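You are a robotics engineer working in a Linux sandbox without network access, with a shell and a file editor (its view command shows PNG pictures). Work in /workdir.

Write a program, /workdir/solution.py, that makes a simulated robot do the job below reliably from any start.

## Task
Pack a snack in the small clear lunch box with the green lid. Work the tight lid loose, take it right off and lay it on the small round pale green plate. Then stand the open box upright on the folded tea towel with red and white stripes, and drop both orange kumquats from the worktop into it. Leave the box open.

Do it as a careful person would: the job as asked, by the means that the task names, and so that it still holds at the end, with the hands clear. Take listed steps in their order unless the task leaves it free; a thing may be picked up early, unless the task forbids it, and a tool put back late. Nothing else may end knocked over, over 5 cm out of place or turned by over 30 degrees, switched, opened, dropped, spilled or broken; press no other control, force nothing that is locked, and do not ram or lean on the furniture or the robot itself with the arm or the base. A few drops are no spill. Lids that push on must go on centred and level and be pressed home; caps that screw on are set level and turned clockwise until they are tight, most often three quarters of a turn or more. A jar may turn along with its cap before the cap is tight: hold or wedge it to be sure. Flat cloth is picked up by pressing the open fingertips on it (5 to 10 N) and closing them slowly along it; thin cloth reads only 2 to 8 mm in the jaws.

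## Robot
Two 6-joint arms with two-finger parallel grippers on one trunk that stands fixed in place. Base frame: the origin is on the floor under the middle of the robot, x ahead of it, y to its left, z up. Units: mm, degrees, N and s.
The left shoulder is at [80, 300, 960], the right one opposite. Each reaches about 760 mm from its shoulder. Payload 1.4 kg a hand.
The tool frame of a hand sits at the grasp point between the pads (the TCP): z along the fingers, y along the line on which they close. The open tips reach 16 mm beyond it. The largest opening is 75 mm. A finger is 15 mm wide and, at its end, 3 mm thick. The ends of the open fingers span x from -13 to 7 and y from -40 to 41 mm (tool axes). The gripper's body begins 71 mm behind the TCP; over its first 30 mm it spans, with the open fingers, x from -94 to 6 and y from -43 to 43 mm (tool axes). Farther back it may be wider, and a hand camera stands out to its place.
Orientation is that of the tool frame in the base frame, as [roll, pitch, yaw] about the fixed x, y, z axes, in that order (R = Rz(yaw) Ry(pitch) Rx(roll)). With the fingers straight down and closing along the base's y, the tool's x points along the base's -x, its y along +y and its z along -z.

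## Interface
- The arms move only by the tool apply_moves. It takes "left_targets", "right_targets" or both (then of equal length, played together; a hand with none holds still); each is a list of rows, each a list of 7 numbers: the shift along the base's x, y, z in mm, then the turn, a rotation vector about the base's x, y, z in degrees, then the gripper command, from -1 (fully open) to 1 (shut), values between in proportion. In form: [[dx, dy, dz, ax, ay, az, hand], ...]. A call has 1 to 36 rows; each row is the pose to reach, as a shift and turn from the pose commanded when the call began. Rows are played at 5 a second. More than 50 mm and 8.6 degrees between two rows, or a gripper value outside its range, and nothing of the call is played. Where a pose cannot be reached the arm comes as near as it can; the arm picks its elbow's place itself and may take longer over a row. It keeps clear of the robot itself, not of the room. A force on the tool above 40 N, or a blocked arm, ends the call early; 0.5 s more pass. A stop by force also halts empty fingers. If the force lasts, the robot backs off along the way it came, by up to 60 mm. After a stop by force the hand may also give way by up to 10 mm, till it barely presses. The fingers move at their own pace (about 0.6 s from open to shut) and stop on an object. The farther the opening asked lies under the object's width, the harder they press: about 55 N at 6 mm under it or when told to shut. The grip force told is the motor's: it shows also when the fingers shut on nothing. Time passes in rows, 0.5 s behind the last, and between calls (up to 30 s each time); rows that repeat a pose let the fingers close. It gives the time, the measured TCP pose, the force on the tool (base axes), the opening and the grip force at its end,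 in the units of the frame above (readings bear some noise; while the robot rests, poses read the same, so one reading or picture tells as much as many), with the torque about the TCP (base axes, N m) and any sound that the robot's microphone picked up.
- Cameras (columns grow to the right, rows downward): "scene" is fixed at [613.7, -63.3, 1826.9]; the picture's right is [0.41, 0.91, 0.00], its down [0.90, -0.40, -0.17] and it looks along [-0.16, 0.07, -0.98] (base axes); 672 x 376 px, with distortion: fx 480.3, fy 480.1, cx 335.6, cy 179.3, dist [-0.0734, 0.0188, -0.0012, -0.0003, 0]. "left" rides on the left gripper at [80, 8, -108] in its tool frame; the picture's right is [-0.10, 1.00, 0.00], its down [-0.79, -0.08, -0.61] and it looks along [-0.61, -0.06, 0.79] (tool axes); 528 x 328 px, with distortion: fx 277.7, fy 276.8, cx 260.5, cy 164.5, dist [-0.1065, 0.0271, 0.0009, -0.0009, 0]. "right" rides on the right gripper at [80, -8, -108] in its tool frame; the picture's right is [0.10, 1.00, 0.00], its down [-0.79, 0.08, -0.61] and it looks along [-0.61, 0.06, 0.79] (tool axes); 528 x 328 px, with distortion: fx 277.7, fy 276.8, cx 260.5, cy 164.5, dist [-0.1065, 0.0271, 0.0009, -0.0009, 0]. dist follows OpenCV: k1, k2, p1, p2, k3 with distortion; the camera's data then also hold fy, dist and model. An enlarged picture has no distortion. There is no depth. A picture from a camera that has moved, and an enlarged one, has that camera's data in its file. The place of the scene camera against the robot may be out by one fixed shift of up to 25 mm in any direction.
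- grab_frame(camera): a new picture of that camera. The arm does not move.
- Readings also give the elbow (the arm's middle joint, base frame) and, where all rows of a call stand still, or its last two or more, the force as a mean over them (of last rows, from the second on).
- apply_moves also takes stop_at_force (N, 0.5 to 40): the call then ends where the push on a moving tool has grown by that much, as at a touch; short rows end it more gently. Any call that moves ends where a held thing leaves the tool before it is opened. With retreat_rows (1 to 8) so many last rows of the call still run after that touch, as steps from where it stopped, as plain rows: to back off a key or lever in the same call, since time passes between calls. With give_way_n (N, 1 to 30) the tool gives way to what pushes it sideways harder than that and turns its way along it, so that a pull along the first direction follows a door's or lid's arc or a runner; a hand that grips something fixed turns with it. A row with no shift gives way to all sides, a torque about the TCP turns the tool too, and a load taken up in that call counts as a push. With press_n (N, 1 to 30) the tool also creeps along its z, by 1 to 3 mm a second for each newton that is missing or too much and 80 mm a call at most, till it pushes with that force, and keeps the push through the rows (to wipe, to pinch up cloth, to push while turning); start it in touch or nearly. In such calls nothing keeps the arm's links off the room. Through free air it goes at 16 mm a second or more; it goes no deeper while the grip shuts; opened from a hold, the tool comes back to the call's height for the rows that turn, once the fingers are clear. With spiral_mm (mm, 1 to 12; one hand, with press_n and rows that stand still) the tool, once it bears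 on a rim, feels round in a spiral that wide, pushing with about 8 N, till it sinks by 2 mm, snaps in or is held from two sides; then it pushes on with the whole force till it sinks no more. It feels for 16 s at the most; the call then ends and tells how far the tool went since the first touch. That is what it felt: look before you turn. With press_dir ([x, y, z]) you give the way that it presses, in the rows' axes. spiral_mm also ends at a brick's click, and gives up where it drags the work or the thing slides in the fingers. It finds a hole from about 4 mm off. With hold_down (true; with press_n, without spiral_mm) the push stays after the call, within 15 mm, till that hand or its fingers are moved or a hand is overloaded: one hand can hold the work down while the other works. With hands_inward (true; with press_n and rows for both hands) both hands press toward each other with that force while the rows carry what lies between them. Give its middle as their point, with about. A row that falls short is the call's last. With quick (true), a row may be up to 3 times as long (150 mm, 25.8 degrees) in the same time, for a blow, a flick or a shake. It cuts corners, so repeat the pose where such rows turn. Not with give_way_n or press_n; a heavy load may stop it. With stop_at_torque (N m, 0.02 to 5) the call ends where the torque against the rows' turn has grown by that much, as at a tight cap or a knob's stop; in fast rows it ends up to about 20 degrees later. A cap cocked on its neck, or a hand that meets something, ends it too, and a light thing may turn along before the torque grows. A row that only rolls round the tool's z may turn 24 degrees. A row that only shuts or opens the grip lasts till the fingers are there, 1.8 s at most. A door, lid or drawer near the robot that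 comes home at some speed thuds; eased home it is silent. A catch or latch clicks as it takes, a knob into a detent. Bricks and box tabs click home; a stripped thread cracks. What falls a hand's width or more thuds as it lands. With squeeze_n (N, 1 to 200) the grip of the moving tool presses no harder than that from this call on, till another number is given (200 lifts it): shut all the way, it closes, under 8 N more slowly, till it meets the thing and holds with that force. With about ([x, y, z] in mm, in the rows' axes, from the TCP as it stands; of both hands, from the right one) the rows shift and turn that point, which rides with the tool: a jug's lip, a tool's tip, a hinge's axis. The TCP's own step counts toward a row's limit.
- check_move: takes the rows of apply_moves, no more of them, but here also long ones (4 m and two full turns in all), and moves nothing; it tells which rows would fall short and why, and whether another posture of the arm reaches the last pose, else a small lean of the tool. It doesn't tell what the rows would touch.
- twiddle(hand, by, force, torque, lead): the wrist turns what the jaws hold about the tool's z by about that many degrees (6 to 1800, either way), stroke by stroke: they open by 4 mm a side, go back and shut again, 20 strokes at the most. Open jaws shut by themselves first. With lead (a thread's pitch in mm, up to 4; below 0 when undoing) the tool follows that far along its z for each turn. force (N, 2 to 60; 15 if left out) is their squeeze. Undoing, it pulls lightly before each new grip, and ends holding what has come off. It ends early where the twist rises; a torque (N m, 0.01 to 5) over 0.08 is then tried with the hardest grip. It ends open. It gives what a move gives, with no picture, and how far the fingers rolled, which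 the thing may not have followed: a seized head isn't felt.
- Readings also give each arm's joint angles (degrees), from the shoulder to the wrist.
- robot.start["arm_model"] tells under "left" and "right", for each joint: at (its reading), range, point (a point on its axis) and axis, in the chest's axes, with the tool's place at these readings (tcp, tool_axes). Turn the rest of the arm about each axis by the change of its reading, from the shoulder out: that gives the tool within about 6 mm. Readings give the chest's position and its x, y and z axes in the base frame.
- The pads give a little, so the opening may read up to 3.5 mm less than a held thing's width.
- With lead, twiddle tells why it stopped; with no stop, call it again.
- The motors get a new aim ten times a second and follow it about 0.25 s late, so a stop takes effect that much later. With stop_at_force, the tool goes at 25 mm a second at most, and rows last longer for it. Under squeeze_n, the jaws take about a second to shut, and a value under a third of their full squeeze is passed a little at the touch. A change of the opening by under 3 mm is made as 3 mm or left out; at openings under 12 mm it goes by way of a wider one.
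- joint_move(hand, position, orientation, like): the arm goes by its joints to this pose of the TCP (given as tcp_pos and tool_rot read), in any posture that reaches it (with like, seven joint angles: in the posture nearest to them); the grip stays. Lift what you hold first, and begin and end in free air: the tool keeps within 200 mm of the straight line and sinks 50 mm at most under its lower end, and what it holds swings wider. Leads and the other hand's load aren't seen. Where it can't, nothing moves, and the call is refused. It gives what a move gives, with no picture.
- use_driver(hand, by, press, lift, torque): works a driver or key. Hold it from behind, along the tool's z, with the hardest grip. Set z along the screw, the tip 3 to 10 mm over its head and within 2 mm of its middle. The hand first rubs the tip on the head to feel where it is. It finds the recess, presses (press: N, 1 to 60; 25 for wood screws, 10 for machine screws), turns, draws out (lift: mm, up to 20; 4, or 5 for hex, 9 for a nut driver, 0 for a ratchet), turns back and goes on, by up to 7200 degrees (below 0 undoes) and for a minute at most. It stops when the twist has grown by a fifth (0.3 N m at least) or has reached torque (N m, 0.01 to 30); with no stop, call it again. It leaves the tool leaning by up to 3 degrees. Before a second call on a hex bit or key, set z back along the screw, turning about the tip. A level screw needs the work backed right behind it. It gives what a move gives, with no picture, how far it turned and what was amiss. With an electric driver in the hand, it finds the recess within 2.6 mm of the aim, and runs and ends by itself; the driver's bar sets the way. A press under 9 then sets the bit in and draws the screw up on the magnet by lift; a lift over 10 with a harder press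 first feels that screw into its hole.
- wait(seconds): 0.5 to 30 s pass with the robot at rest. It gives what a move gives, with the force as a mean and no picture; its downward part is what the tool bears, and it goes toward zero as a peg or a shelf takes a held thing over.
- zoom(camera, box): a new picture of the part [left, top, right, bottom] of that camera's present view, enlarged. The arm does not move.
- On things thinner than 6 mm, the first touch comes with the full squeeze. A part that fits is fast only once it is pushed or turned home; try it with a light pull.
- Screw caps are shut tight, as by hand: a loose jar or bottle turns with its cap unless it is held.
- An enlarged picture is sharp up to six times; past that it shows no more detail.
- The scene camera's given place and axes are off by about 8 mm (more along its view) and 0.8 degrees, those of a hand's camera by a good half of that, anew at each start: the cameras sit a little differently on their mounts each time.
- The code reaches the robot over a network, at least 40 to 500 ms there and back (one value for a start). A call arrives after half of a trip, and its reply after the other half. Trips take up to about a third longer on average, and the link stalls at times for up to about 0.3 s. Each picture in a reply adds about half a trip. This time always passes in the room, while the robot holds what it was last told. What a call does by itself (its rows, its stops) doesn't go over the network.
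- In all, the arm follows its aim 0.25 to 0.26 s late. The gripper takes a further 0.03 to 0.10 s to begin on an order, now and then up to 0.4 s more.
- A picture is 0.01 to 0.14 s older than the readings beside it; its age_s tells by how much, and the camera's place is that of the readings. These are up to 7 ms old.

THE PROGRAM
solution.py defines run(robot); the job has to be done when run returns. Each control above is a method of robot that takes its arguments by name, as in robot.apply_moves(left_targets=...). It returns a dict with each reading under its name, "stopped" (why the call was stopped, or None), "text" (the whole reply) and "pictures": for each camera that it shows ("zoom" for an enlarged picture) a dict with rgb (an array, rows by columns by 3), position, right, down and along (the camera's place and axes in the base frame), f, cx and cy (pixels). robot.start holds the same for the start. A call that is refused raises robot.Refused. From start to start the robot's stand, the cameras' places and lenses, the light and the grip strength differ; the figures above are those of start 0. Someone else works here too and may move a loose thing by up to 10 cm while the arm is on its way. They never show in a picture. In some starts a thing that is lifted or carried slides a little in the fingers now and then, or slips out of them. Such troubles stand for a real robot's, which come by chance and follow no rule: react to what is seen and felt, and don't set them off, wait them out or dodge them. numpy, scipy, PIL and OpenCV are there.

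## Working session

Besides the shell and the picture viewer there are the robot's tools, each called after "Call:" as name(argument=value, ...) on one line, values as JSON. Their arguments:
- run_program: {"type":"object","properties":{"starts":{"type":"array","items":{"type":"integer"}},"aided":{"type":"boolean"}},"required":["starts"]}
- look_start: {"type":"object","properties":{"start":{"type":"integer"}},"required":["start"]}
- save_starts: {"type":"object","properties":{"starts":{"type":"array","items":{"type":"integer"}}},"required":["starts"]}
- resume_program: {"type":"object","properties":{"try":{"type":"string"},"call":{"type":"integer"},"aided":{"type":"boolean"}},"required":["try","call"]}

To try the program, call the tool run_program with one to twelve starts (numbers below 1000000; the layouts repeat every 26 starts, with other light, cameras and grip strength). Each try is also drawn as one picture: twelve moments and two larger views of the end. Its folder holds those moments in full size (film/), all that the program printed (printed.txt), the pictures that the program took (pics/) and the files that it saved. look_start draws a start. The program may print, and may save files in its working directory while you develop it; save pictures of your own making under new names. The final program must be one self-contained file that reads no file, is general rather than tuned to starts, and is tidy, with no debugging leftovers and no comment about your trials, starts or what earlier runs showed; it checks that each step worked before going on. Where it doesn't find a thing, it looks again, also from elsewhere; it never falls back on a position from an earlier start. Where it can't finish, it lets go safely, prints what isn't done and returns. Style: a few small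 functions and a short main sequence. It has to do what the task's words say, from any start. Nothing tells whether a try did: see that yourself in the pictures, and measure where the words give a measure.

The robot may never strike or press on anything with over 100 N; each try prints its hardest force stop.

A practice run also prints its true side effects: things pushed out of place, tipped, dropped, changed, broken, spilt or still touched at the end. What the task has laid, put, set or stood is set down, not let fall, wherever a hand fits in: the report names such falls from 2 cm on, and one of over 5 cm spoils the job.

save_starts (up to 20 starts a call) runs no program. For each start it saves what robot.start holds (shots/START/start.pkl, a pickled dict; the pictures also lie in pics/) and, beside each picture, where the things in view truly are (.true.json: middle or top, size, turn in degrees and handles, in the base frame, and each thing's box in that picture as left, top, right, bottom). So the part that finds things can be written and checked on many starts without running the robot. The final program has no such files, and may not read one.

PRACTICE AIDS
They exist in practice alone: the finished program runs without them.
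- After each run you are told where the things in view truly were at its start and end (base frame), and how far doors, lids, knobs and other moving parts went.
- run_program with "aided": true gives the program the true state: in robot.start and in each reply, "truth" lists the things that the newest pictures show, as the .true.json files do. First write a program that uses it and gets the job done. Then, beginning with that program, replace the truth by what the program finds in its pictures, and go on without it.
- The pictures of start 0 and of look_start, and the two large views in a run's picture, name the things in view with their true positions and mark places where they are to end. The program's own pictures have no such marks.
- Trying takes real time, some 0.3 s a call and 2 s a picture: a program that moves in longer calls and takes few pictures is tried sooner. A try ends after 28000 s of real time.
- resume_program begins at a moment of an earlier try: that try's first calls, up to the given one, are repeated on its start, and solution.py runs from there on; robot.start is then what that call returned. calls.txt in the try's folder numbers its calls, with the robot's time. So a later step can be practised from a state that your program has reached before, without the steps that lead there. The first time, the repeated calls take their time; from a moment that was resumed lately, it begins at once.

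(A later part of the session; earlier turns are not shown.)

Call:
run_program(starts=[58,59], aided=true)

```text
start 58: the program ran to its end; ended at 184 s after 141 calls; force stops 0; side effects: none; picture: runs/052_start58/film.png
truly, at the start (base frame, mm): food box middle [620.0, -130.0, 903.0], turned -90.0 degrees; folded tea towel middle [660.0, 70.0, 878.0], turned -90.0 degrees; kumquat middle [530.0, -30.0, 883.0], turned -90.0 degrees; kumquat middle [529.0, 50.0, 883.0], turned -90.0 degrees; small plate middle [600.0, -330.0, 880.0], turned -90.0 degrees; food box lid middle [620.0, -130.0, 938.0], turned -90.0 degrees; peninsula top drawer middle [737.0, 118.0, 708.0], slid to 0.0 (shut 0.0, open 450.0); rice bowl middle [822.0, -350.0, 897.0], turned -90.0 degrees; tumbler middle [845.0, 300.0, 925.0], turned -90.0 degrees
truly, at the end (base frame, mm): food box middle [663.0, 69.0, 920.0], turned -89.0 degrees; folded tea towel middle [664.0, 67.0, 878.0], turned -91.0 degrees; kumquat middle [671.0, 61.0, 903.0], turned -63.0 degrees; kumquat middle [697.0, 66.0, 903.0], turned -89.0 degrees; food box lid middle [602.0, -336.0, 892.0], turned -90.0 degrees; small plate middle [602.0, -330.0, 880.0], turned -90.0 degrees
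truly, parts that move: peninsula top drawer slides from 0 (shut) to 450 (open) mm: 0 at the start, 0 to 0 on the way, 0 at the end; peninsula middle drawer slides from 0 (shut) to 450 (open) mm: 0 at the start, 0 to 0 on the way, 0 at the end; peninsula cupboard door turns from 0 (shut) to 88 (open) degrees: 0 at the start, 0 to 0 on the way, 0 at the end
!! register right True [686.  -63.2 892.3  -3.3]
   !! 40 ['heard: pop'] None 56.4 loosen_lid:696<free_lid:779
Done.

start 59: the program ran to its end; ended at 192 s after 136 calls; force stops 0; side effects: none; picture: runs/052_start59/film.png
truly, at the start (base frame, mm): food box middle [620.0, -30.0, 903.0], turned -90.0 degrees; folded tea towel middle [660.0, 170.0, 878.0], turned -90.0 degrees; kumquat middle [530.0, 70.0, 883.0], turned -90.0 degrees; kumquat middle [529.0, 150.0, 883.0], turned -90.0 degrees; small plate middle [600.0, -230.0, 880.0], turned -90.0 degrees; food box lid middle [620.0, -30.0, 938.0], turned -90.0 degrees; peninsula top drawer middle [737.0, 218.0, 708.0], slid to 0.0 (shut 0.0, open 450.0); rice bowl middle [822.0, -250.0, 897.0], turned -90.0 degrees; peninsula cupboard door middle [539.0, -366.0, 479.0], turned to 0.0 degrees (shut 0.0, open 88.0); tumbler middle [835.0, 280.0, 925.0], turned -90.0 degrees
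truly, at the end (base frame, mm): food box middle [661.0, 170.0, 920.0], turned -90.0 degrees; folded tea towel middle [661.0, 170.0, 878.0], turned -90.0 degrees; kumquat middle [658.0, 167.0, 903.0], turned -70.0 degrees; kumquat middle [684.0, 176.0, 904.0], turned -82.0 degrees; food box lid middle [599.0, -231.0, 892.0], turned -92.0 degrees; small plate middle [601.0, -230.0, 880.0], turned -90.0 degrees
truly, parts that move: peninsula top drawer slides from 0 (shut) to 450 (open) mm: 0 at the start, 0 to 0 on the way, 0 at the end; peninsula cupboard door turns from 0 (shut) to 88 (open) degrees: 0 at the start, 0 to 0 on the way, 0 at the end; peninsula middle drawer slides from 0 (shut) to 450 (open) mm: 0 at the start, 0 to 0 on the way, 0 at the end
!! register right True [646.1 -20.7 930.9   0. ]
   !! 37 ['heard: pop'] None 58.5 loosen_lid:696<free_lid:779
Done.
```

```bash
cd /workdir; cat dev/mk.sh; dev/mk.sh; wc -l solution.py; sed -n 1,330p solution.py
```

```text
#!/bin/sh
cd /workdir; cat dev/p/*.py "$@" > solution.py; python3 -m py_compile solution.py
950 solution.py
"""Opens the lunch box, lays its lid on the plate, stands the box on the towel and puts the kumquats in.

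Units are mm, degrees and N. A pose is a pair (position, rotation matrix) in the base frame.
"""
from collections import namedtuple
from contextlib import suppress

import cv2
import numpy as np
from scipy.optimize import least_squares

X, Y, Z = np.eye(3)
BOX = np.array([104.0, 144.0, 66.0])        # sizes of the things
LID = np.array([110.0, 150.0, 4.0])
PLATE = np.array([160.0, 160.0, 20.0])
TOWEL = np.array([155.0, 162.0, 17.0])
KUMQUAT = np.array([26.0, 26.0, 26.0])

ASTRAY = 28.0                               # a thing so far off the middle of its support is misplaced
PRIES = (8, 21), (11, 24), (14, 27), (17, 28), (20, 28), (23, 28)   # squeeze on the box, and flick of the jaws

MAX_OPENING = 75.0
EMPTY = 0.8                                 # shut jaws that read less hold nothing
TIP = np.array([0.0, 0.0, 16.0])            # fingertips, in the tool frame
TIP_CORNER = np.array([-7.0, 0.0, 16.0])    # their corner away from the camera
PINCH = np.array([-1.0, 0.0, 9.5])          # where a kumquat lies between the pads
REST = np.array([340.0, 310.0, 1030.0])     # where the left hand waits; the right one opposite
JOINTS = [0, 1, 3, 4, 5, 6]                 # the readings hold a dummy third joint
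STIFFNESS = np.array([80.0, 80.0, 80.0, 10.0, 10.0, 10.0])  # N m per radian
STILL, MAX_LAG = 0.12, 2.5                  # joint angles: too small to bother with; most that friction holds back


class Failed(Exception):
    """A step that could not be done."""


# ---------------------------------------------------------------- geometry

def rot(vector):
    return cv2.Rodrigues(np.radians(np.asarray(vector, float)))[0]


def rotvec(matrix):
    return np.degrees(cv2.Rodrigues(matrix)[0][:, 0])


def aim(heading, tilt, roll=0.0):
    """Tool orientation: the fingers lean from straight down by tilt, toward heading."""
    return rot(heading * Z) @ rot((180 - tilt) * Y) @ rot(roll * Z)


def bearing(vector):
    return np.degrees(np.arctan2(vector[1], vector[0]))


def apart(one, other):
    return np.linalg.norm(one[:2] - other[:2])


def slab(size, radius, bevel):
    """Points that span a level slab with round corners and bevelled edges, from the middle of its top."""
    angles = np.radians(np.arange(5.625, 360, 11.25))
    ring = np.c_[np.cos(angles), np.sin(angles)]
    corners = np.sign(ring) * (np.array(size[:2]) / 2 - radius)
    levels = ((0, bevel), (-bevel, 0), (bevel - size[2], 0), (-size[2], bevel))
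    return np.vstack([np.c_[corners + (radius - inset) * ring, np.full(len(ring), z)] for z, inset in levels])


def placed(points, place):
    """Points of a thing that stands at place = (x, y, z, yaw)."""
    return points @ rot(place[3] * Z).T + place[:3]


def tool_at(point, orientation, part=np.zeros(3)):
    """The pose that puts a part of the tool at a point."""
    return point - orientation @ part, orientation


def outside(model, points):
    """How far each 2D point lies outside the convex hull of the model points."""
    hull = model[cv2.convexHull((model * 1000).astype(np.float32), returnPoints=False)[:, 0]]
    edges = np.roll(hull, -1, 0) - hull
    normals = np.c_[edges[:, 1], -edges[:, 0]] / (np.linalg.norm(edges, axis=1)[:, None] + 1e-12)
    return (points @ normals.T - (hull * normals).sum(1)).max(1)


def area(points):
    return cv2.contourArea(cv2.convexHull((points * 1000).astype(np.float32))) if len(points) > 2 else 0.0


def rectangle(points):
    """The place of the least rectangle round level points, with its long side along y; and its length."""
    centre, sides, angle = cv2.minAreaRect(points[:, :2].astype(np.float32))
    return np.r_[centre, points[0, 2], (angle + 90 * (sides[0] < sides[1])) % 180 - 90], max(sides)


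def robust_fit(misfit, mean, root, coarse=None):
    """Values near mean (covariance root @ root.T) with the least misfit in pixels; also their covariance."""
    unit = np.eye(root.shape[1])
    u = np.zeros(len(unit))
    for scale in (40, 30, 20, 10, 5, 2.5, 1.2, 0.7, 0.7):
        measure = coarse if coarse and scale > 20 else misfit
        r = measure(mean + root @ u)
        slope = np.array([measure(mean + root @ (u + 1e-3 * e)) - r for e in unit]).T * 1e3
        weight = 1 / (scale ** 2 + r ** 2)
        hessian = slope.T @ (slope * weight[:, None]) + unit
        u -= np.linalg.solve(hessian, slope.T @ (weight * r) + u)
    return mean + root @ u, root @ np.linalg.solve(hessian, root.T)


# ---------------------------------------------------------------- arms

class Arm:
    """Kinematics of one arm, with what was last read from it and asked of it."""

    def __init__(self, start, name):
        model = start["arm_model"][name]
        self.name = name
        self.side = 1 if name == "left" else -1
        self.zero, self.limits, self.axes, self.points = (
            np.array(model[key], float)[JOINTS] for key in ("at", "range", "axis", "point"))
        self.points += start["chest position"]
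        self.tool = np.add(model["tcp"], start["chest position"]), np.transpose(model["tool_axes"])
        self.offsets = np.zeros(6)      # true joint angles less their readings
        self.lag = np.zeros((2, 6))     # how far a joint stops from its command, going down and going up
        self.read(start)
        self.command = self.joints.copy()
        self.opening = MAX_OPENING
        self.taken_at = None            # the pose in which the jaws took what they hold

    def read(self, reply):
        self.joints = np.array(reply[self.name + "_joint angles"], float)[JOINTS]
        self.width = reply[self.name + "_width"]

    def chain(self, joints):
        """Tool position and orientation, and each joint's axis and place."""
        turn, shift, axes, places = np.eye(3), np.zeros(3), [], []
        for axis, point, angle in zip(self.axes, self.points, joints - self.zero):
            axes.append(turn @ axis)
            places.append(turn @ point + shift)
            turn = turn @ rot(axis * angle)
            shift = places[-1] - turn @ point
        return turn @ self.tool[0] + shift, turn @ self.tool[1], np.array(axes), np.array(places)

    def pose(self):
        return self.chain(self.joints + self.offsets)[:2]

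    def solve(self, position, orientation, spare=0.5):
        """Joint readings that bring the tool to a pose, or None if it is out of reach."""
        def miss(joints):
            p, r = self.chain(joints + self.offsets)[:2]
            return np.r_[p - position, 3 * rotvec(r @ orientation.T)]
        fit = least_squares(miss, self.zero, bounds=(self.limits[:, 0] + spare, self.limits[:, 1] - spare))
        return fit.x if np.linalg.norm(fit.fun) < 0.5 else None

    def reach(self, position, orientation):
        joints = self.solve(position, orientation)
        if joints is None:
            raise Failed(f"the {self.name} hand cannot reach {np.round(position)}")
        return joints

    def miss(self, joints):
        """Distance of the tool from where these readings would put it."""
        return np.linalg.norm(self.chain(joints)[0] - self.chain(self.joints)[0])

    def command_for(self, joints):
        """The command that ends at these readings in spite of friction."""
        way = joints - self.joints
        lag = np.where(way > 0, self.lag[1], self.lag[0])
        return joints + np.where(abs(way) > STILL, lag, self.command - self.joints)

    def learn_lag(self, way):
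        for i in np.flatnonzero(abs(way) > STILL):
            self.lag[int(way[i] > 0), i] = np.clip(self.command[i] - self.joints[i], -MAX_LAG, MAX_LAG)

    def wind_up(self, joints, force):
        """How far the soft joints must be driven past a posture to push with the fingertips."""
        position, orientation, axes, places = self.chain(joints)
        torque = np.cross(axes, position + orientation @ TIP_CORNER - places) @ force / 1000
        return np.degrees(torque / STIFFNESS)

    def rows(self, command, opening, count):
        """Rows that take the joints evenly from the present command to a new one."""
        p0, r0 = self.chain(self.command)[:2]
        poses = [self.chain(q)[:2] for q in np.linspace(self.command, command, count + 1)[1:]]
        jaw_rows = np.clip(abs(opening - self.opening) // 3.5, 1, count)
        grips = 1 - 2 * np.interp(np.arange(count) + 1, [0, jaw_rows], [self.opening, opening]) / MAX_OPENING
        return np.array([[*(p - p0), *rotvec(r @ r0.T), grip] for (p, r), grip in zip(poses, grips)])


def reachable(arm, poses):
    return all(arm.solve(*pose, spare=2) is not None for pose in poses)


def handiest(arms, tilts, poses):
    """The arm and the least tilt with which all of poses(arm, tilt) are reached."""
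    for tilt in tilts:
        for arm in arms:
            if reachable(arm, poses(arm, tilt)):
                return arm, tilt
    raise Failed("it is out of reach")


class Body:
    """Both arms of the robot, moved by true poses."""

    def __init__(self, robot):
        self.robot = robot
        self.arms = self.left, self.right = [Arm(robot.start, name) for name in ("left", "right")]
        self.heard = ""

    def note(self, reply):
        self.heard += " ".join(line for line in reply["text"].splitlines() if line.startswith("heard"))
        return reply

    def play(self, commands, openings, step=30.0, least=1, **options):
        """Drive arms to joint commands and jaws to openings."""
        goals = {arm: (commands.get(arm, arm.command), openings.get(arm, arm.opening))
                 for arm in self.arms if arm in commands or arm in openings}
        if not goals:
            return
        strides = np.abs(np.diff([arm.rows(*goal, 8) for arm, goal in goals.items()], axis=1, prepend=0))
        pace = max(np.linalg.norm(strides[..., :3], axis=2).max() / step,
                   np.linalg.norm(strides[..., 3:6], axis=2).max() / min(7.0, step / 3))
        count = max(least, int(8 * pace) + 1)
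        if count > 35:
            half = {arm: (arm.command + goal[0]) / 2 for arm, goal in goals.items()}
            self.play(half, openings, step, **options)
            return self.play(commands, {}, step, **options)
        for arm, goal in goals.items():
            rows = arm.rows(*goal, count).tolist()
            options[arm.name + "_targets"] = rows + rows[-1:]
        try:
            reply = self.note(self.robot.apply_moves(**options))
        except self.robot.Refused as refusal:
            raise Failed(f"a move was refused: {refusal}") from refusal
        for arm, goal in goals.items():
            arm.command, arm.opening = goal
        for arm in self.arms:
            arm.read(reply)
            if reply["stopped"]:
                arm.command = arm.joints.copy()
        if reply["stopped"]:
            raise Failed(f"a move was stopped: {reply['stopped']}")
        if any(arm.taken_at is not None and arm.width < EMPTY for arm in goals):
            raise Failed("a hand lost what it held")

    def move(self, poses, opening=None, within=None, **options):
        """Move hands to poses through free air; with within, go on till they are that near."""
        goals = {arm: arm.reach(*pose) for arm, pose in poses.items()}
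        openings = {} if opening is None else dict.fromkeys(poses, opening)
        for _ in range(5):
            ways = {arm: goal - arm.joints for arm, goal in goals.items()}
            commands = {arm: arm.command_for(goal) for arm, goal in goals.items()}
            self.play(commands, openings, **options)
            for arm in goals:
                arm.learn_lag(ways[arm])
            if within is None or all(arm.miss(goal) < within for arm, goal in goals.items()):
                break

    def jaws(self, arms, opening, force):
        """Send jaws to an opening at their own pace."""
        for arm in arms:
            arm.opening = opening
        self.play({}, dict.fromkeys(arms, opening), least=2, squeeze_n=force)

    def grip(self, arm, force):
        self.jaws([arm], 0, force)
        if arm.width < EMPTY:
            raise Failed(f"the {arm.name} hand took hold of nothing")
        arm.taken_at = arm.pose()

    def let_go(self, arm, opening):
        arm.opening, arm.taken_at = arm.width, None
        self.play({}, {arm: opening}, least=3)


# ---------------------------------------------------------------- pictures

LID_COLOUR = np.array([66.0, 116.0, 54.0])
BLEED = 0.4     # pixels by which a bright thing spreads over a dark ground
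REACH = 850     # things farther from the robot are not looked at


def lens(picture):
    fx, fy = picture["f"], picture.get("fy", picture["f"])
    matrix = np.array([[fx, 0, picture["cx"]], [0, fy, picture["cy"]], [0, 0, 1]])
    return matrix, np.array(picture.get("dist", np.zeros(5)), float)


def rays(picture, pixels):
    """Pixels as points on the plane one unit in front of the camera."""
    return cv2.undistortPointsIter(np.reshape(pixels, (-1, 1, 2)).astype(float), *lens(picture),
                                   None, None, (3, 20, 1e-6))[:, 0]


def pixels_of(picture, seen):
    return cv2.projectPoints(np.c_[seen, np.ones(len(seen))], np.zeros(3), np.zeros(3), *lens(picture))[0][:, 0]


def planes(picture):
    return cv2.split(cv2.GaussianBlur(picture["rgb"].astype(np.float32), (0, 0), 0.7))


def tidied(mask, operation, size):
    disc = cv2.getStructuringElement(cv2.MORPH_ELLIPSE, (size, size))
    mask = cv2.morphologyEx(mask.astype(np.uint8), operation, disc)
    return mask * np.float32(100), mask > 0


def patches(mask, least):
    """The connected parts of a mask with at least so many pixels, each as a mask."""
    mask = cv2.morphologyEx(mask.astype(np.uint8), cv2.MORPH_OPEN, np.ones((3, 3)))
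    count, labels, stats, _ = cv2.connectedComponentsWithStats(mask)
    return [labels == i for i in range(1, count) if stats[i, cv2.CC_STAT_AREA] >= least]


def bulk(patch):
    """A patch's area, less three times what it lacks to be convex."""
    return 4 * patch.sum() - 3 * cv2.contourArea(cv2.convexHull(cv2.findNonZero(patch.astype(np.uint8))))


# Each colour test gives a score, which falls at the thing's edge, and a mask.

def green_colour(red, green, blue):
    """Strong green, grown into the paler green of a face that mirrors the light."""
    score = green - np.maximum(red, blue)
    levels = [patches(score > share * np.maximum(green + 8, 60), 40) for share in (0.2, 0.15, 0.11, 0.07)]
    mask = np.zeros(score.shape, bool)
    for seed in levels[0]:
```

```bash
cd /workdir; sed -n 330,660p solution.py
```

```text
    for seed in levels[0]:
        grown = [(0.9 ** i * bulk(patch), patch)
                 for i, level in enumerate(levels) for patch in level if patch[seed].any()]
        mask |= max(grown, key=lambda pair: pair[0])[1]
    return score, mask


def pale_green_colour(red, green, blue):
    return green, (green > 70) & (green > 0.9 * red) & (green < 1.25 * red) & (blue < 0.8 * green)


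def milky_colour(red, green, blue):
    grey = (green > 60) & (blue > 0.62 * green) & (green > 0.56 * red) & (green < 1.15 * red)
    fruit = tidied(orange_colour(red, green, blue)[1], cv2.MORPH_DILATE, 5)[1]
    return tidied(grey | fruit, cv2.MORPH_OPEN, 13)


def red_stripes(red, green, blue):
    return tidied((red > 55) & (green < 0.55 * red) & (blue > 0.55 * green), cv2.MORPH_CLOSE, 25)


def orange_colour(red, green, blue):
    orange = (blue < 0.51 * green) & (green > 0.5 * red) & (green < 1.1 * red)
    core = tidied(orange & (blue < 0.42 * green), cv2.MORPH_ERODE, 3)[1]
    peak = cv2.dilate(red * core, np.ones((41, 41)))
    return red - blue, orange & (peak > 55) & (red > 0.45 * peak)


Kind = namedtuple("Kind", "name colour shape height")
THE_LID = Kind("lid", green_colour, slab(LID + [-0.5, 0, 2.5], 3, 1.8), LID[2])
THE_BOX = Kind("box", milky_colour, slab(BOX, 10, 1), BOX[2])
THE_PLATE = Kind("plate", pale_green_colour, slab(PLATE * [1, 1, 0.2], 80, 1), PLATE[2])
THE_TOWEL = Kind("tea towel", red_stripes, slab(TOWEL, 5, 4), TOWEL[2])
A_KUMQUAT = Kind("kumquat", orange_colour, slab(KUMQUAT, 13, 8), KUMQUAT[2])


def outline(score, patch, count=70):
    """Points on the edge of a patch, put to a fraction of a pixel where the score falls to half."""
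    contours = cv2.findContours(patch.astype(np.uint8), cv2.RETR_EXTERNAL, cv2.CHAIN_APPROX_NONE)[0]
    points = max(contours, key=len)[:, 0].astype(float)
    along = np.roll(points, -3, 0) - np.roll(points, 3, 0)
    normals = np.c_[-along[:, 1], along[:, 0]] / (np.linalg.norm(along, axis=1)[:, None] + 1e-9)
    keep = np.flatnonzero((points > 5).all(1) & (points < np.array(patch.shape[::-1]) - 6).all(1))
    keep = keep[::max(1, len(keep) // count)]
    if len(keep) < 12:
        return None
    steps = np.arange(-4, 4.01, 0.25)
    across = (points[keep, None] + normals[keep, None] * steps[:, None]).astype(np.float32)
    profile = cv2.remap(score, across[..., 0], across[..., 1], cv2.INTER_LINEAR)
    low, high = profile[:, -4:].mean(1)[:, None], profile[:, 2:10].max(1)[:, None] * 0.96
    share = np.clip((profile - low) / np.maximum(high - low, 1), 0, 1)
    share[np.arange(len(steps)) < share.argmax(1)[:, None]] = 1
    return points[keep] + normals[keep] * (share.sum(1) * 0.25 - 4.125 - BLEED)[:, None]


def outlines(picture, kind, least):
    """The outlines, as rays, of the patches in a thing's colour; the strongest first."""
    score, mask = kind.colour(*planes(picture))
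    edges = [outline(score, patch) for patch in sorted(patches(mask, least), key=lambda patch: -score[patch].sum())]
    return [rays(picture, pixels) for pixels in edges if pixels is not None]


class Sight:
    """The cameras, and a running estimate of how far they and the joints are from their readings.

    Each picture of the lid, whose size is known, refines that estimate together with the lid's place.
    """

    # Parts of the estimate: joint offsets, camera mounts, joint play in one picture, the lid's place.
    OFFSETS = {"left": np.r_[0:6], "right": np.r_[6:12]}
    MOUNTS = {"left": np.r_[12:18], "right": np.r_[18:24], "scene": np.r_[24:30]}
    PLAY, PLACE = np.r_[30:36], np.r_[36:40]
    DOUBT = np.r_[[0.8, 1, 1.2, 2, 2, 2.5] * 2, [4.5, 4.5, 4.5, 0.45, 0.45, 0.45] * 2, 15, 15, 15, 0.05, 0.05, 0.6,
                  0.25, 0.06, 0.06, 0.1, 0.3, 0.25, 60, 60, 60, 20]
    DRIFT = 0.08

    def __init__(self, body):
        self.body = body
        for arm in body.arms:
            arm.offsets = np.zeros(6)
        self.mounts = {}
        for name, picture in body.robot.start["pictures"].items():
            position, axes = picture["position"], np.c_[picture["right"], picture["down"], picture["along"]]
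            if name != "scene":
                tool, turn = getattr(body, name).tool
                position, axes = turn.T @ (position - tool), turn.T @ axes
            self.mounts[name] = position, rot(rotvec(axes))
        self.state = np.zeros(len(self.DOUBT))
        self.spread = np.diag(self.DOUBT ** 2)
        self.gains = {}         # per camera, what evens out its brightness and colour cast
        self.front = 0.0        # x of the worktop's front edge
        self.towel = None       # where the towel was last seen, as the box comes to hide it

    @property
    def lid(self):
        return self.state[self.PLACE].copy()

    @property
    def worktop(self):
        return self.lid[2] - LID[2] - BOX[2]

    def grab(self, camera):
        picture = self.body.note(self.body.robot.grab_frame(camera=camera))["pictures"][camera]
        return dict(picture, rgb=picture["rgb"] * self.gains.get(camera, 1.0))

    def camera(self, name, state=None):
        """True position and axes of a camera."""
        state = self.state if state is None else state
        mount = state[self.MOUNTS[name]]
        position, axes = self.mounts[name][0] + mount[:3], rot(mount[3:]) @ self.mounts[name][1]
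        if name == "scene":
            return position, axes
        arm = getattr(self.body, name)
        tool, turn = arm.chain(arm.joints + state[self.OFFSETS[name]] + state[self.PLAY])[:2]
        return tool + turn @ position, turn @ axes

    def view(self, name, points, state=None):
        position, axes = self.camera(name, state)
        seen = (points - position) @ axes
        return seen[:, :2] / np.maximum(seen[:, 2:], 1)

    def on_level(self, name, seen, height):
        """Where rays of a camera meet a level plane."""
        position, axes = self.camera(name)
        ways = np.c_[seen, np.ones(len(seen))] @ axes.T
        return position + ways * ((height - position[2]) / np.minimum(ways[:, 2], -1e-3))[:, None]

    def forget(self, part, value, doubt):
        self.spread[part, :] = self.spread[:, part] = 0
        self.spread[part, part] = np.square(doubt)
        self.state[part] = value

    def take_in(self, name, picture, seen):
        """Refine the estimate with the lid's outline as a camera saw it; tells whether it fitted."""
        def misfit(state):
            return outside(self.view(name, placed(THE_LID.shape, state[self.PLACE]), state), seen) * picture["f"]

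        def off_centre(state):
            model = self.view(name, placed(THE_LID.shape, state[self.PLACE]), state)
            return np.tile(model.mean(0) - seen.mean(0), len(seen)) * picture["f"]

        self.forget(self.PLAY, 0, self.DOUBT[self.PLAY])
        if name in self.OFFSETS:
            self.spread[self.OFFSETS[name], self.OFFSETS[name]] += self.DRIFT ** 2
        for coarse in (None, off_centre):
            state, spread = robust_fit(misfit, self.state, np.linalg.cholesky(self.spread), coarse)
            if np.mean(abs(misfit(state)) < 1.2) > 0.6:
                self.state, self.spread = state, (spread + spread.T) / 2
                for arm in self.body.arms:
                    arm.offsets = state[self.OFFSETS[arm.name]]
                return True
        return False

    def refine(self, name):
        """Look at the lid where it is thought to be; tells whether it was seen."""
        picture = self.grab(name)
        expected = self.view(name, placed(THE_LID.shape, self.lid))
        near = [seen for seen in outlines(picture, THE_LID, 150) if outside(expected, seen.mean(0)[None])[0] < 0.25]
        return bool(near) and self.take_in(name, picture, near[0])

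    def register(self, name):
        """Begin the estimate with a first look at the lid, whose distance is told by its size."""
        picture = self.grab(name)
        found = outlines(picture, THE_LID, 400)
        if not found:
            return False
        eye = self.camera(name)[0]
        place, length = rectangle(self.on_level(name, found[0], eye[2] - 1000))
        self.state[self.PLACE] = np.r_[eye + (place[:3] - eye) * LID[1] / length, place[3]]
        return self.take_in(name, picture, found[0])

    def plan_view(self, place, xs, ys):
        """Red, green and blue as the scene camera sees them on a level grid round a place."""
        picture = self.grab("scene")
        grid = np.stack(np.meshgrid(xs, ys, [0.0]), -1).reshape(-1, 3)
        pixels = pixels_of(picture, self.view("scene", placed(grid, place))).reshape(len(ys), -1, 2).astype(np.float32)
        return [cv2.remap(plane, pixels, None, cv2.INTER_LINEAR, borderMode=cv2.BORDER_REPLICATE)
                for plane in planes(picture)]

    def dark_from(self, place, xs, ys):
        """The x, counted from a place, at which the dark worktop begins."""
        grey = np.log(10 + self.plan_view(place, xs, ys)[1])
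        return xs[2 + (grey[:, :-4] - grey[:, 4:]).clip(-0.6, 0.6).mean(0).argmax()]

    def survey(self):
        """Balance the scene camera's colours on the lid, and find the worktop's edge on the robot's side."""
        steps = np.arange(-40, 41, 8)
        self.gains["scene"] = np.clip(LID_COLOUR / np.median(self.plan_view(self.lid, steps, steps), (1, 2)), 0.6, 1.7)
        foot = np.r_[self.lid[:2], self.worktop, 0]
        self.front = foot[0] + self.dark_from(foot, np.arange(-260, -50, 1.5), np.arange(-350, 450, 8))

    def drawn_back(self, lid):
        """How far the lid lies drawn off the box toward the robot, going by where the box ends behind it."""
        return self.dark_from(lid, np.arange(45, 125), np.arange(-40, 41, 4)) - BOX[0] / 2

    def kumquats_in(self, box):
        """How many kumquats lie in the open box, going by the orange area there."""
        fruit_level = box - np.r_[0, 0, BOX[2] - 0.6 * KUMQUAT[2], 0]
        red, green, blue = self.plan_view(fruit_level, *(np.arange(2 - side / 2, side / 2 - 1) for side in BOX[:2]))
        blueness = blue / (green + 1)
        return round(np.sum((blueness < 0.78 * np.median(blueness)) & (red > green)) / (np.pi * KUMQUAT[0] ** 2 / 4))

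    def match(self, name, picture, seen, shape, top, former):
        """The level place of a shape that best fits an outline; None if the outline is of something else."""
        def misfit(place):
            return outside(self.view(name, placed(shape, place)), seen) * picture["f"]

        def share(points, place):
            return area(points) / area(self.view(name, placed(shape, place)))

        guess = rectangle(self.on_level(name, seen, top + shape[:, 2].mean()))[0]
        guess[2] = top
        if guess[0] < self.front or np.linalg.norm(guess[:2]) > REACH or not 0.3 < share(seen, guess) < 2:
            return None
        slack = (2.5 + np.ptp(shape[:, 1]) / 100) * picture["f"] / np.linalg.norm(guess[:3] - self.camera(name)[0])
        fits = [robust_fit(misfit, start, np.diag([40.0, 40, 0, 20])[:, [0, 1, 3]])[0]
                for start in (former, guess, guess - [0, 0, 0, np.copysign(90, guess[3])])
                if start is not None and apart(start, guess) < np.ptp(shape[:, 1]) / 2]
        place = max(fits, key=lambda fit: np.sum(abs(misfit(fit)) < slack))
        fitting = seen[abs(misfit(place)) < slack]
        return place if len(fitting) > 0.5 * len(seen) and share(fitting, place) > 0.35 else None

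    def find(self, kind, name="scene", base=0.0, former=None):
        """The places of all things of a kind that a camera now sees, if they stand so high over the worktop."""
        picture = self.grab(name)
        places = [self.match(name, picture, seen, kind.shape, self.worktop + base + kind.height, former)
                  for seen in outlines(picture, kind, np.ptp(kind.shape[:, 0]) ** 2 / 25)]
        return [place for place in places if place is not None]

    def follow_lid(self, place):
        """Take note that the lid now lies at about this place."""
        self.forget(self.PLACE[[0, 1, 3]], place[[0, 1, 3]], [15.0, 15.0, 5.0])
        self.refine("scene")

    def vantage(self, arm, target, orientation, distance):
        """The tool pose with this orientation from which the hand's camera sees target above the fingers."""
        position, axes = self.mounts[arm.name]
        ray = orientation @ axes @ [0, -0.32, 0.95]
        return target - distance * ray - orientation @ position, orientation


# ---------------------------------------------------------------- looking about

def rest(body, *arms):
    """Bring hands straight up and then back, out of the scene camera's way."""
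    arms = arms or body.arms
    low = {arm: arm.pose() for arm in arms if arm.pose()[0][2] < REST[2] - 50}
    with suppress(Failed):
        body.move({arm: (np.r_[position[:2], REST[2] - 30], turn) for arm, (position, turn) in low.items()})
    body.move({arm: (REST * [1, arm.side, 1], aim(0, 30)) for arm in arms})


def learn_arm(body, sight, arm):
    """Look at the lid from several sides with a hand's camera; tells whether enough of the views fitted."""
    views, fitted = [(-25, 65, -90), (0, 55, 0), (25, 55, 0), (15, 70, 90)], 0
    for view in views:
        turn, tilt, roll = view
        heading = bearing(sight.lid[:3] - arm.points[0]) - turn * arm.side
        pose = sight.vantage(arm, sight.lid[:3], aim(heading, tilt, roll * arm.side), 280)
        if reachable(arm, [pose]):
            body.move({arm: pose}, opening=0)
            if sight.refine(arm.name):
                fitted += 1
            elif views.count(view) == 1:
                views.append(view)
    rest(body, arm)
    return fitted >= 3


def calibrate(body):
    """Learn where the hands and the cameras truly are; begin anew if the box was missed or moved meanwhile."""
    for camera in ("scene", "scene", "right", "left"):
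        sight = Sight(body)
        if sight.register(camera) and all(learn_arm(body, sight, arm) for arm in body.arms) and sight.refine("scene"):
            sight.survey()
            if any(apart(place, sight.lid) < 4 for place in sight.find(THE_LID, base=BOX[2])):
                return sight
    raise Failed("the box with the green lid was not seen well enough")


def search(body, sight, kind, base=0.0, wanted=lambda place: True):
    """The places of the things of a kind: from the scene camera, or else from the hands' cameras."""
    places = list(filter(wanted, sight.find(kind, base=base)))
    for arm, y in ((arm, y) for y in (100, 300) for arm in body.arms):
        if not places:
            target = np.array([sight.front + 110, y * arm.side, sight.worktop])
            body.move({arm: sight.vantage(arm, target, aim(bearing(target - arm.points[0]), 30), 330)})
            places = list(filter(wanted, sight.find(kind, arm.name, base)))
            rest(body, arm)
    if not places:
        raise Failed(f"the {kind.name} was not found")
    return places


def look_again(sight, kind, place, camera="scene"):
    """Where a thing is now that was at a place a moment ago; that place itself if the thing is hidden."""
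    places = sight.find(kind, camera, place[2] - kind.height - sight.worktop, place)
    return min((found for found in places if apart(found, place) < 130), key=lambda found: apart(found, place),
               default=place)


def check_unmoved(sight, kind, place, within):
    if apart(look_again(sight, kind, place), place) > within:
        raise Failed(f"the {kind.name} was moved")


def home_in(sight, kind, place, approach, camera="scene"):
    """Approach a thing and look again, till it is still where it was approached."""
    for _ in range(4):
        approach(place)
        place, before = look_again(sight, kind, place, camera), place
        if apart(place, before) < 10:
            return place
    raise Failed(f"the {kind.name} does not stay in place")


def confirm(body, sight, kind, support, goal):
    """See that a thing lies on its support, near the goal."""
    try:
        search(body, sight, kind, support.height, lambda place: apart(place, goal) < ASTRAY)
    except Failed as trouble:
        raise Failed(f"{trouble} on the {support.name}") from trouble


# ---------------------------------------------------------------- loosening the lid

def pry_holds(body, lid):
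    """For each hand: a point on the box's end wall just under the lid, the wall's normal, and the tool's orientation.

    The jaws stand upright and lean a little, so that only the lower finger bears on the wall.
    """
```

```bash
cd /workdir; sed -n 660,960p solution.py
```

```text
    """
    turn = rot(lid[3] * Z)
    return {arm: (placed(np.array([30 - BOX[0] / 2, arm.side * BOX[1] / 2, -LID[2] - 12]), lid), turn @ Y * arm.side,
                  turn @ aim(-56 * arm.side, 77, 63.5 * arm.side)) for arm in body.arms}


def stand_off(body, holds, out, up=0.0, **options):
    body.move({arm: tool_at(point + out * normal + up * (Z - 0.4 * X), orientation, TIP_CORNER)
               for arm, (point, normal, orientation) in holds.items()}, **options)


def squeeze(body, holds, force):
    """Press the fingertips on the box from both ends and a little down; tells whether they stayed in place."""
    postures = {arm: arm.reach(*tool_at(point, orientation, TIP_CORNER))
                for arm, (point, _, orientation) in holds.items()}
    body.play({arm: arm.command_for(joints + arm.wind_up(joints, -force * (holds[arm][1] + 0.07 * Z)))
               for arm, joints in postures.items()}, {}, step=12)
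    return all(arm.miss(joints) < 22 for arm, joints in postures.items())


def lid_is_loose(body):
    return body.heard.rfind("pop") > body.heard.rfind("snap")


def loosen_lid(body, sight):
    """Hold the box between both hands, ever harder, and flick the jaws open under the lid's rim till it pops."""
    lid = search(body, sight, THE_LID, BOX[2])[0]
    lid = home_in(sight, THE_LID, lid, lambda place: stand_off(body, pry_holds(body, place), 30, 55, opening=0))
    sight.follow_lid(lid)
    for arm in body.arms:
        sight.refine(arm.name)
    for force, flick in PRIES:
        holds = pry_holds(body, sight.lid)
        stand_off(body, holds, 10, opening=0, within=2.5)
        check_unmoved(sight, THE_LID, sight.lid, 8)
        if squeeze(body, holds, 2) and squeeze(body, holds, force):
            body.jaws(body.arms, flick, 200)
        stand_off(body, holds, 14, step=15)
        sight.follow_lid(look_again(sight, THE_LID, sight.lid))
        if lid_is_loose(body):
            stand_off(body, holds, 30, 55)
            return rest(body)
    raise Failed("the lid stays tight")


# ---------------------------------------------------------------- moving the lid

def at_edge(edge, depth, up=0.0):
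    """The pose with the fingertips so far in over an edge, jaws upright."""
    return tool_at(placed(np.array([depth, 0, up]), edge), aim(edge[3], 90, -90), TIP)


def near_edge(arm, lid):
    """The middle of the lid's near edge, with the heading nearest to square in which the hand can work there."""
    def edge(swing):
        return np.r_[placed(-LID[0] / 2 * X - LID[2] / 2 * Z, lid), lid[3] + swing]

    return edge(handiest([arm], sorted(range(-30, 31, 6), key=abs), lambda arm, swing: [
        at_edge(edge(swing), depth, up) for depth, up in ((-70, 60), (-40, 0), (21, 0))])[1])


def pinch_lid(body, sight, depth):
    """Grip the lid, which lies on the box, so far in from its near edge; gives that edge.

    The jaws are held a little high: the lower finger is to touch first, or the lid would snap shut again.
    """
    arm = body.right
    lid = search(body, sight, THE_LID, BOX[2])[0]
    lid = home_in(sight, THE_LID, lid, lambda place: body.move({arm: at_edge(near_edge(arm, place), -70, 60)}, 38))
    sight.follow_lid(lid)
    sight.refine(arm.name)
    edge = near_edge(arm, sight.lid)
    body.move({arm: at_edge(edge, -12, 3)}, within=2)
    check_unmoved(sight, THE_LID, sight.lid, 8)
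    body.move({arm: at_edge(edge, depth, 3)}, step=12)
    body.grip(arm, 25)
    if not lid_is_loose(body):
        raise Failed("the lid snapped shut again")
    return edge


def hop_lid(body, sight):
    """Push in till the lower finger meets the box, lift the lid by its narrow rim and set it down nearer."""
    arm = body.right
    edge = pinch_lid(body, sight, 13)
    body.move({arm: at_edge(edge, 13, 16)}, step=15, within=6)
    body.move({arm: at_edge(edge, -14, 16)}, step=15)
    body.move({arm: at_edge(edge, -14, 2)}, step=15)
    body.let_go(arm, 20)
    body.move({arm: at_edge(edge, -40, 3)}, step=15)
    body.move({arm: at_edge(edge, -70, 60)})


def rake_lid(body, sight):
    """Reach over the lid with shut fingers and draw it nearer by its far edge, in case no rim stands out in front."""
    def path(arm, tilt):
        return [tool_at(placed(np.array([LID[0] / 2 + beyond, 0, up]), lid), aim(lid[3], tilt, -90), TIP)
                for beyond, up in ((33, 45), (33, -7), (0, -7), (10, 45))]

    lid = search(body, sight, THE_LID, BOX[2])[0]
    arm, tilt = handiest([body.right], range(40, 71, 5), path)
    over, behind, drawn, clear = path(arm, tilt)
    body.move({arm: over}, opening=0)
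    check_unmoved(sight, THE_LID, lid, 8)
    body.move({arm: behind}, step=15, within=3)
    body.move({arm: drawn}, step=8)
    body.move({arm: clear}, step=15)
    rest(body, arm)


def free_lid(body, sight):
    """Loosen the lid and bring it to overhang the box, where a deep grip can take it."""
    def overhangs():
        return sight.drawn_back(search(body, sight, THE_LID, BOX[2])[0]) > 10

    if lid_is_loose(body) and not overhangs():
        with suppress(Failed):
            rake_lid(body, sight)
    if not lid_is_loose(body):
        loosen_lid(body, sight)
    if not overhangs():
        hop_lid(body, sight)
    if not (lid_is_loose(body) and overhangs()):
        raise Failed("the lid did not come free")


def over_plate(plate, edge, slope, pitch, up=0.0, back=0.0):
    """The pose in which the lid slopes from its near edge (a point of the tool) down to the plate's far rim."""
    point = plate[:3] + LID[0] / 2 * X + LID[2] / 2 * Z - rot(slope * Y) @ X * LID[0] + up * Z
    return tool_at(point, aim(0, 90 - pitch, -90), edge * [1, 0, 1] + back * Z)


def lay_lid(body, sight):
    """Take the lid off and lay it on the plate: far edge first, then the lower finger dips away under the near edge."""
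    arm = body.right
    plate = search(body, sight, THE_PLATE)[0]
    body.move({arm: at_edge(pinch_lid(body, sight, 21), 21, 25)})
    position, orientation = arm.pose()
    lid = look_again(sight, THE_LID, np.r_[sight.lid[:2], position[2] + LID[2] / 2, sight.lid[3]])
    edge = orientation.T @ (lid[:3] - position) - LID[0] / 2 * Z
    plate = home_in(sight, THE_PLATE, look_again(sight, THE_PLATE, plate),
                    lambda place: body.move({arm: over_plate(place, edge, 10, 0, 55)}))
    body.move({arm: over_plate(plate, edge, 10, 10, 20)})
    body.move({arm: over_plate(plate, edge, 10, 10)}, step=15)
    body.let_go(arm, 16)
    body.move({arm: over_plate(plate, edge, 0, 30, 8, 6)}, opening=24, step=15)
    body.move({arm: over_plate(plate, edge, 0, 30, 10, 45)}, step=15)
    rest(body, arm)
    confirm(body, sight, THE_LID, THE_PLATE, plate)


# ---------------------------------------------------------------- the box and the kumquats

def lies_over(kind, place, point):
    """Whether a point lies over a thing."""
    return outside(placed(kind.shape, place)[:, :2], point[None, :2])[0] < 0


def with_level(sight, kind, place):
    """The place of a thing that was taken to lie on the worktop, but may lie on the towel."""
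    return look_again(sight, kind, place + [0, 0, TOWEL[2], 0]) if lies_over(THE_TOWEL, sight.towel, place) else place


def at_box_wall(arm, box, tilt, up=0.0):
    """The pose with the fingers astride the box's end wall on this arm's side."""
    return placed(np.array([0, arm.side * (BOX[1] / 2 - 1), up - 13]), box), aim(box[3], tilt)


def squared(towel):
    """The place of the box when it stands in the middle of the towel, square with it."""
    return np.r_[towel[:2], towel[2] + BOX[2], (towel[3] + 45) % 90 - 45]


def stand_box(body, sight):
    """Carry the open box by an end wall and stand it on the towel."""
    if sight.towel is None:
        sight.towel = search(body, sight, THE_TOWEL)[0]
    towel = sight.towel = look_again(sight, THE_TOWEL, sight.towel)
    box = with_level(sight, THE_BOX, search(body, sight, THE_BOX)[0])
    arm, tilt = handiest(body.arms, range(45, 81, 5), lambda arm, tilt: [
        at_box_wall(arm, place, tilt, up) for place in (box, squared(towel)) for up in (0, 68)])
    box = home_in(sight, THE_BOX, box, lambda place: body.move({arm: at_box_wall(arm, place, tilt, 50)}, 36))
    body.move({arm: at_box_wall(arm, box, tilt)}, step=15, within=4)
    body.grip(arm, 25)
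    body.move({arm: at_box_wall(arm, box, tilt, 68)})
    sight.towel = look_again(sight, THE_TOWEL, towel)
    goal = squared(sight.towel)
    body.move({arm: at_box_wall(arm, goal, tilt, 50)})
    body.move({arm: at_box_wall(arm, goal, tilt, 23)}, step=15, within=4)
    body.move({arm: at_box_wall(arm, goal, tilt, -1)}, step=10)
    body.let_go(arm, 30)
    body.move({arm: at_box_wall(arm, goal, tilt, 50)})
    rest(body, arm)
    confirm(body, sight, THE_BOX, THE_TOWEL, goal)


def at_kumquat(arm, kumquat, tilt, up=0.0):
    heading = 0.6 * bearing(kumquat[:3] - arm.points[0])
    return tool_at(kumquat[:3] + (up - KUMQUAT[2] / 2) * Z, aim(heading, tilt), PINCH)


def in_box(box, ahead, tilt, up=0.0):
    """The pose that holds a kumquat on the box's middle line, as low as the fingers reach over its near wall."""
    low = max(KUMQUAT[2] - BOX[2] + 8, 26 - (BOX[0] / 2 + ahead) / np.tan(np.radians(tilt)))
    return tool_at(placed(np.array([ahead, 0, low + up]), box), aim(box[3], tilt), PINCH)


def pack_kumquat(body, sight, kumquat, box, ahead):
    """Take a kumquat off the worktop and let it go in the box, so far ahead of its middle."""
    arms = [arm for arm in body.arms if reachable(arm, [in_box(box, ahead, 80)])]
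    arm, tilt = handiest(arms, range(42, 75, 8),
                         lambda arm, tilt: [at_kumquat(arm, kumquat, tilt, up) for up in (0, 115)])
    kumquat = home_in(sight, A_KUMQUAT, kumquat,
                      lambda place: body.move({arm: at_kumquat(arm, place, tilt, 45)}, 56), arm.name)
    body.move({arm: at_kumquat(arm, kumquat, tilt)}, step=15, within=2.5)
    body.grip(arm, 5)
    body.move({arm: at_kumquat(arm, kumquat, tilt, 115)})
    tilt = handiest([arm], range(45, 81, 5), lambda arm, tilt: [in_box(box, ahead, tilt, up) for up in (0, 65)])[1]
    body.move({arm: in_box(box, ahead, tilt, 65)})
    check_unmoved(sight, THE_BOX, box, 12)
    body.move({arm: in_box(box, ahead, tilt)}, step=15)
    body.let_go(arm, 38)
    body.move({arm: in_box(box, ahead, tilt, 65)})
    rest(body, arm)


def fill_box(body, sight):
    """Bring loose kumquats into the box till both are seen in it, with the box still on the towel."""
    def loose(place):
        return not lies_over(THE_BOX, box, place)

    for _ in range(6):
        box = search(body, sight, THE_BOX, TOWEL[2])[0]
        packed = sight.kumquats_in(box)
        if apart(box, sight.towel) > ASTRAY:
            stand_box(body, sight)
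        elif packed < 2 or any(map(loose, sight.find(A_KUMQUAT))):
            kumquat = min(search(body, sight, A_KUMQUAT, wanted=loose), key=lambda place: apart(place, box))
            pack_kumquat(body, sight, with_level(sight, A_KUMQUAT, kumquat), box, 2 if packed else 22)
        else:
            return
    raise Failed("the kumquats do not stay in the box")


# ---------------------------------------------------------------- the job

def withdraw(body):
    """Put back what a hand still holds, draw both hands clear and bring them to rest."""
    for arm in body.arms:
        with suppress(Failed):
            if arm.taken_at is not None and arm.width > EMPTY:
                position, orientation = arm.taken_at
                body.move({arm: (position + max(30, arm.pose()[0][2] - position[2]) * Z, orientation)})
                body.move({arm: arm.taken_at}, step=15)
        with suppress(Failed):
            if arm.taken_at is not None:
                body.let_go(arm, min(arm.width + 20, MAX_OPENING))
    for _ in range(2):
        with suppress(Failed):
            low = {arm: arm.pose() for arm in body.arms if arm.pose()[0][2] < REST[2] - 30}
            body.move({arm: (position - 20 * turn[:, 2], turn) for arm, (position, turn) in low.items()}, step=15)
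    with suppress(Failed):
        rest(body)


def persist(step, body, *arguments):
    """Do a step; if it goes wrong, withdraw and begin it anew."""
    for tries_left in reversed(range(5)):
        try:
            return step(body, *arguments)
        except Failed as trouble:
            print(f"{step.__name__}: {trouble}")
            withdraw(body)
            if not tries_left:
                raise


def run(robot):
    body = Body(robot)
    steps = [(free_lid, "work the lid loose"), (lay_lid, "lay the lid on the plate"),
             (stand_box, "stand the box on the towel"), (fill_box, "put both kumquats into the box")]
    try:
        rest(body)
        sight = calibrate(body)
        while steps:
            persist(steps[0][0], body, sight)
            del steps[0]
        print("Done.")
    except Failed as trouble:
        withdraw(body)
        print(f"Gave up: {trouble}. Not done: {'; '.join(words for _, words in steps)}.")
```

```bash
cd /workdir; cp solution.py dev/final_v1.py; python3 -m pyflakes solution.py 2>&1 | head; md5sum solution.py
```

```text
python3.13: No module named pyflakes
5ef4e3311554b72b109bebf66a8d5395  solution.py
```

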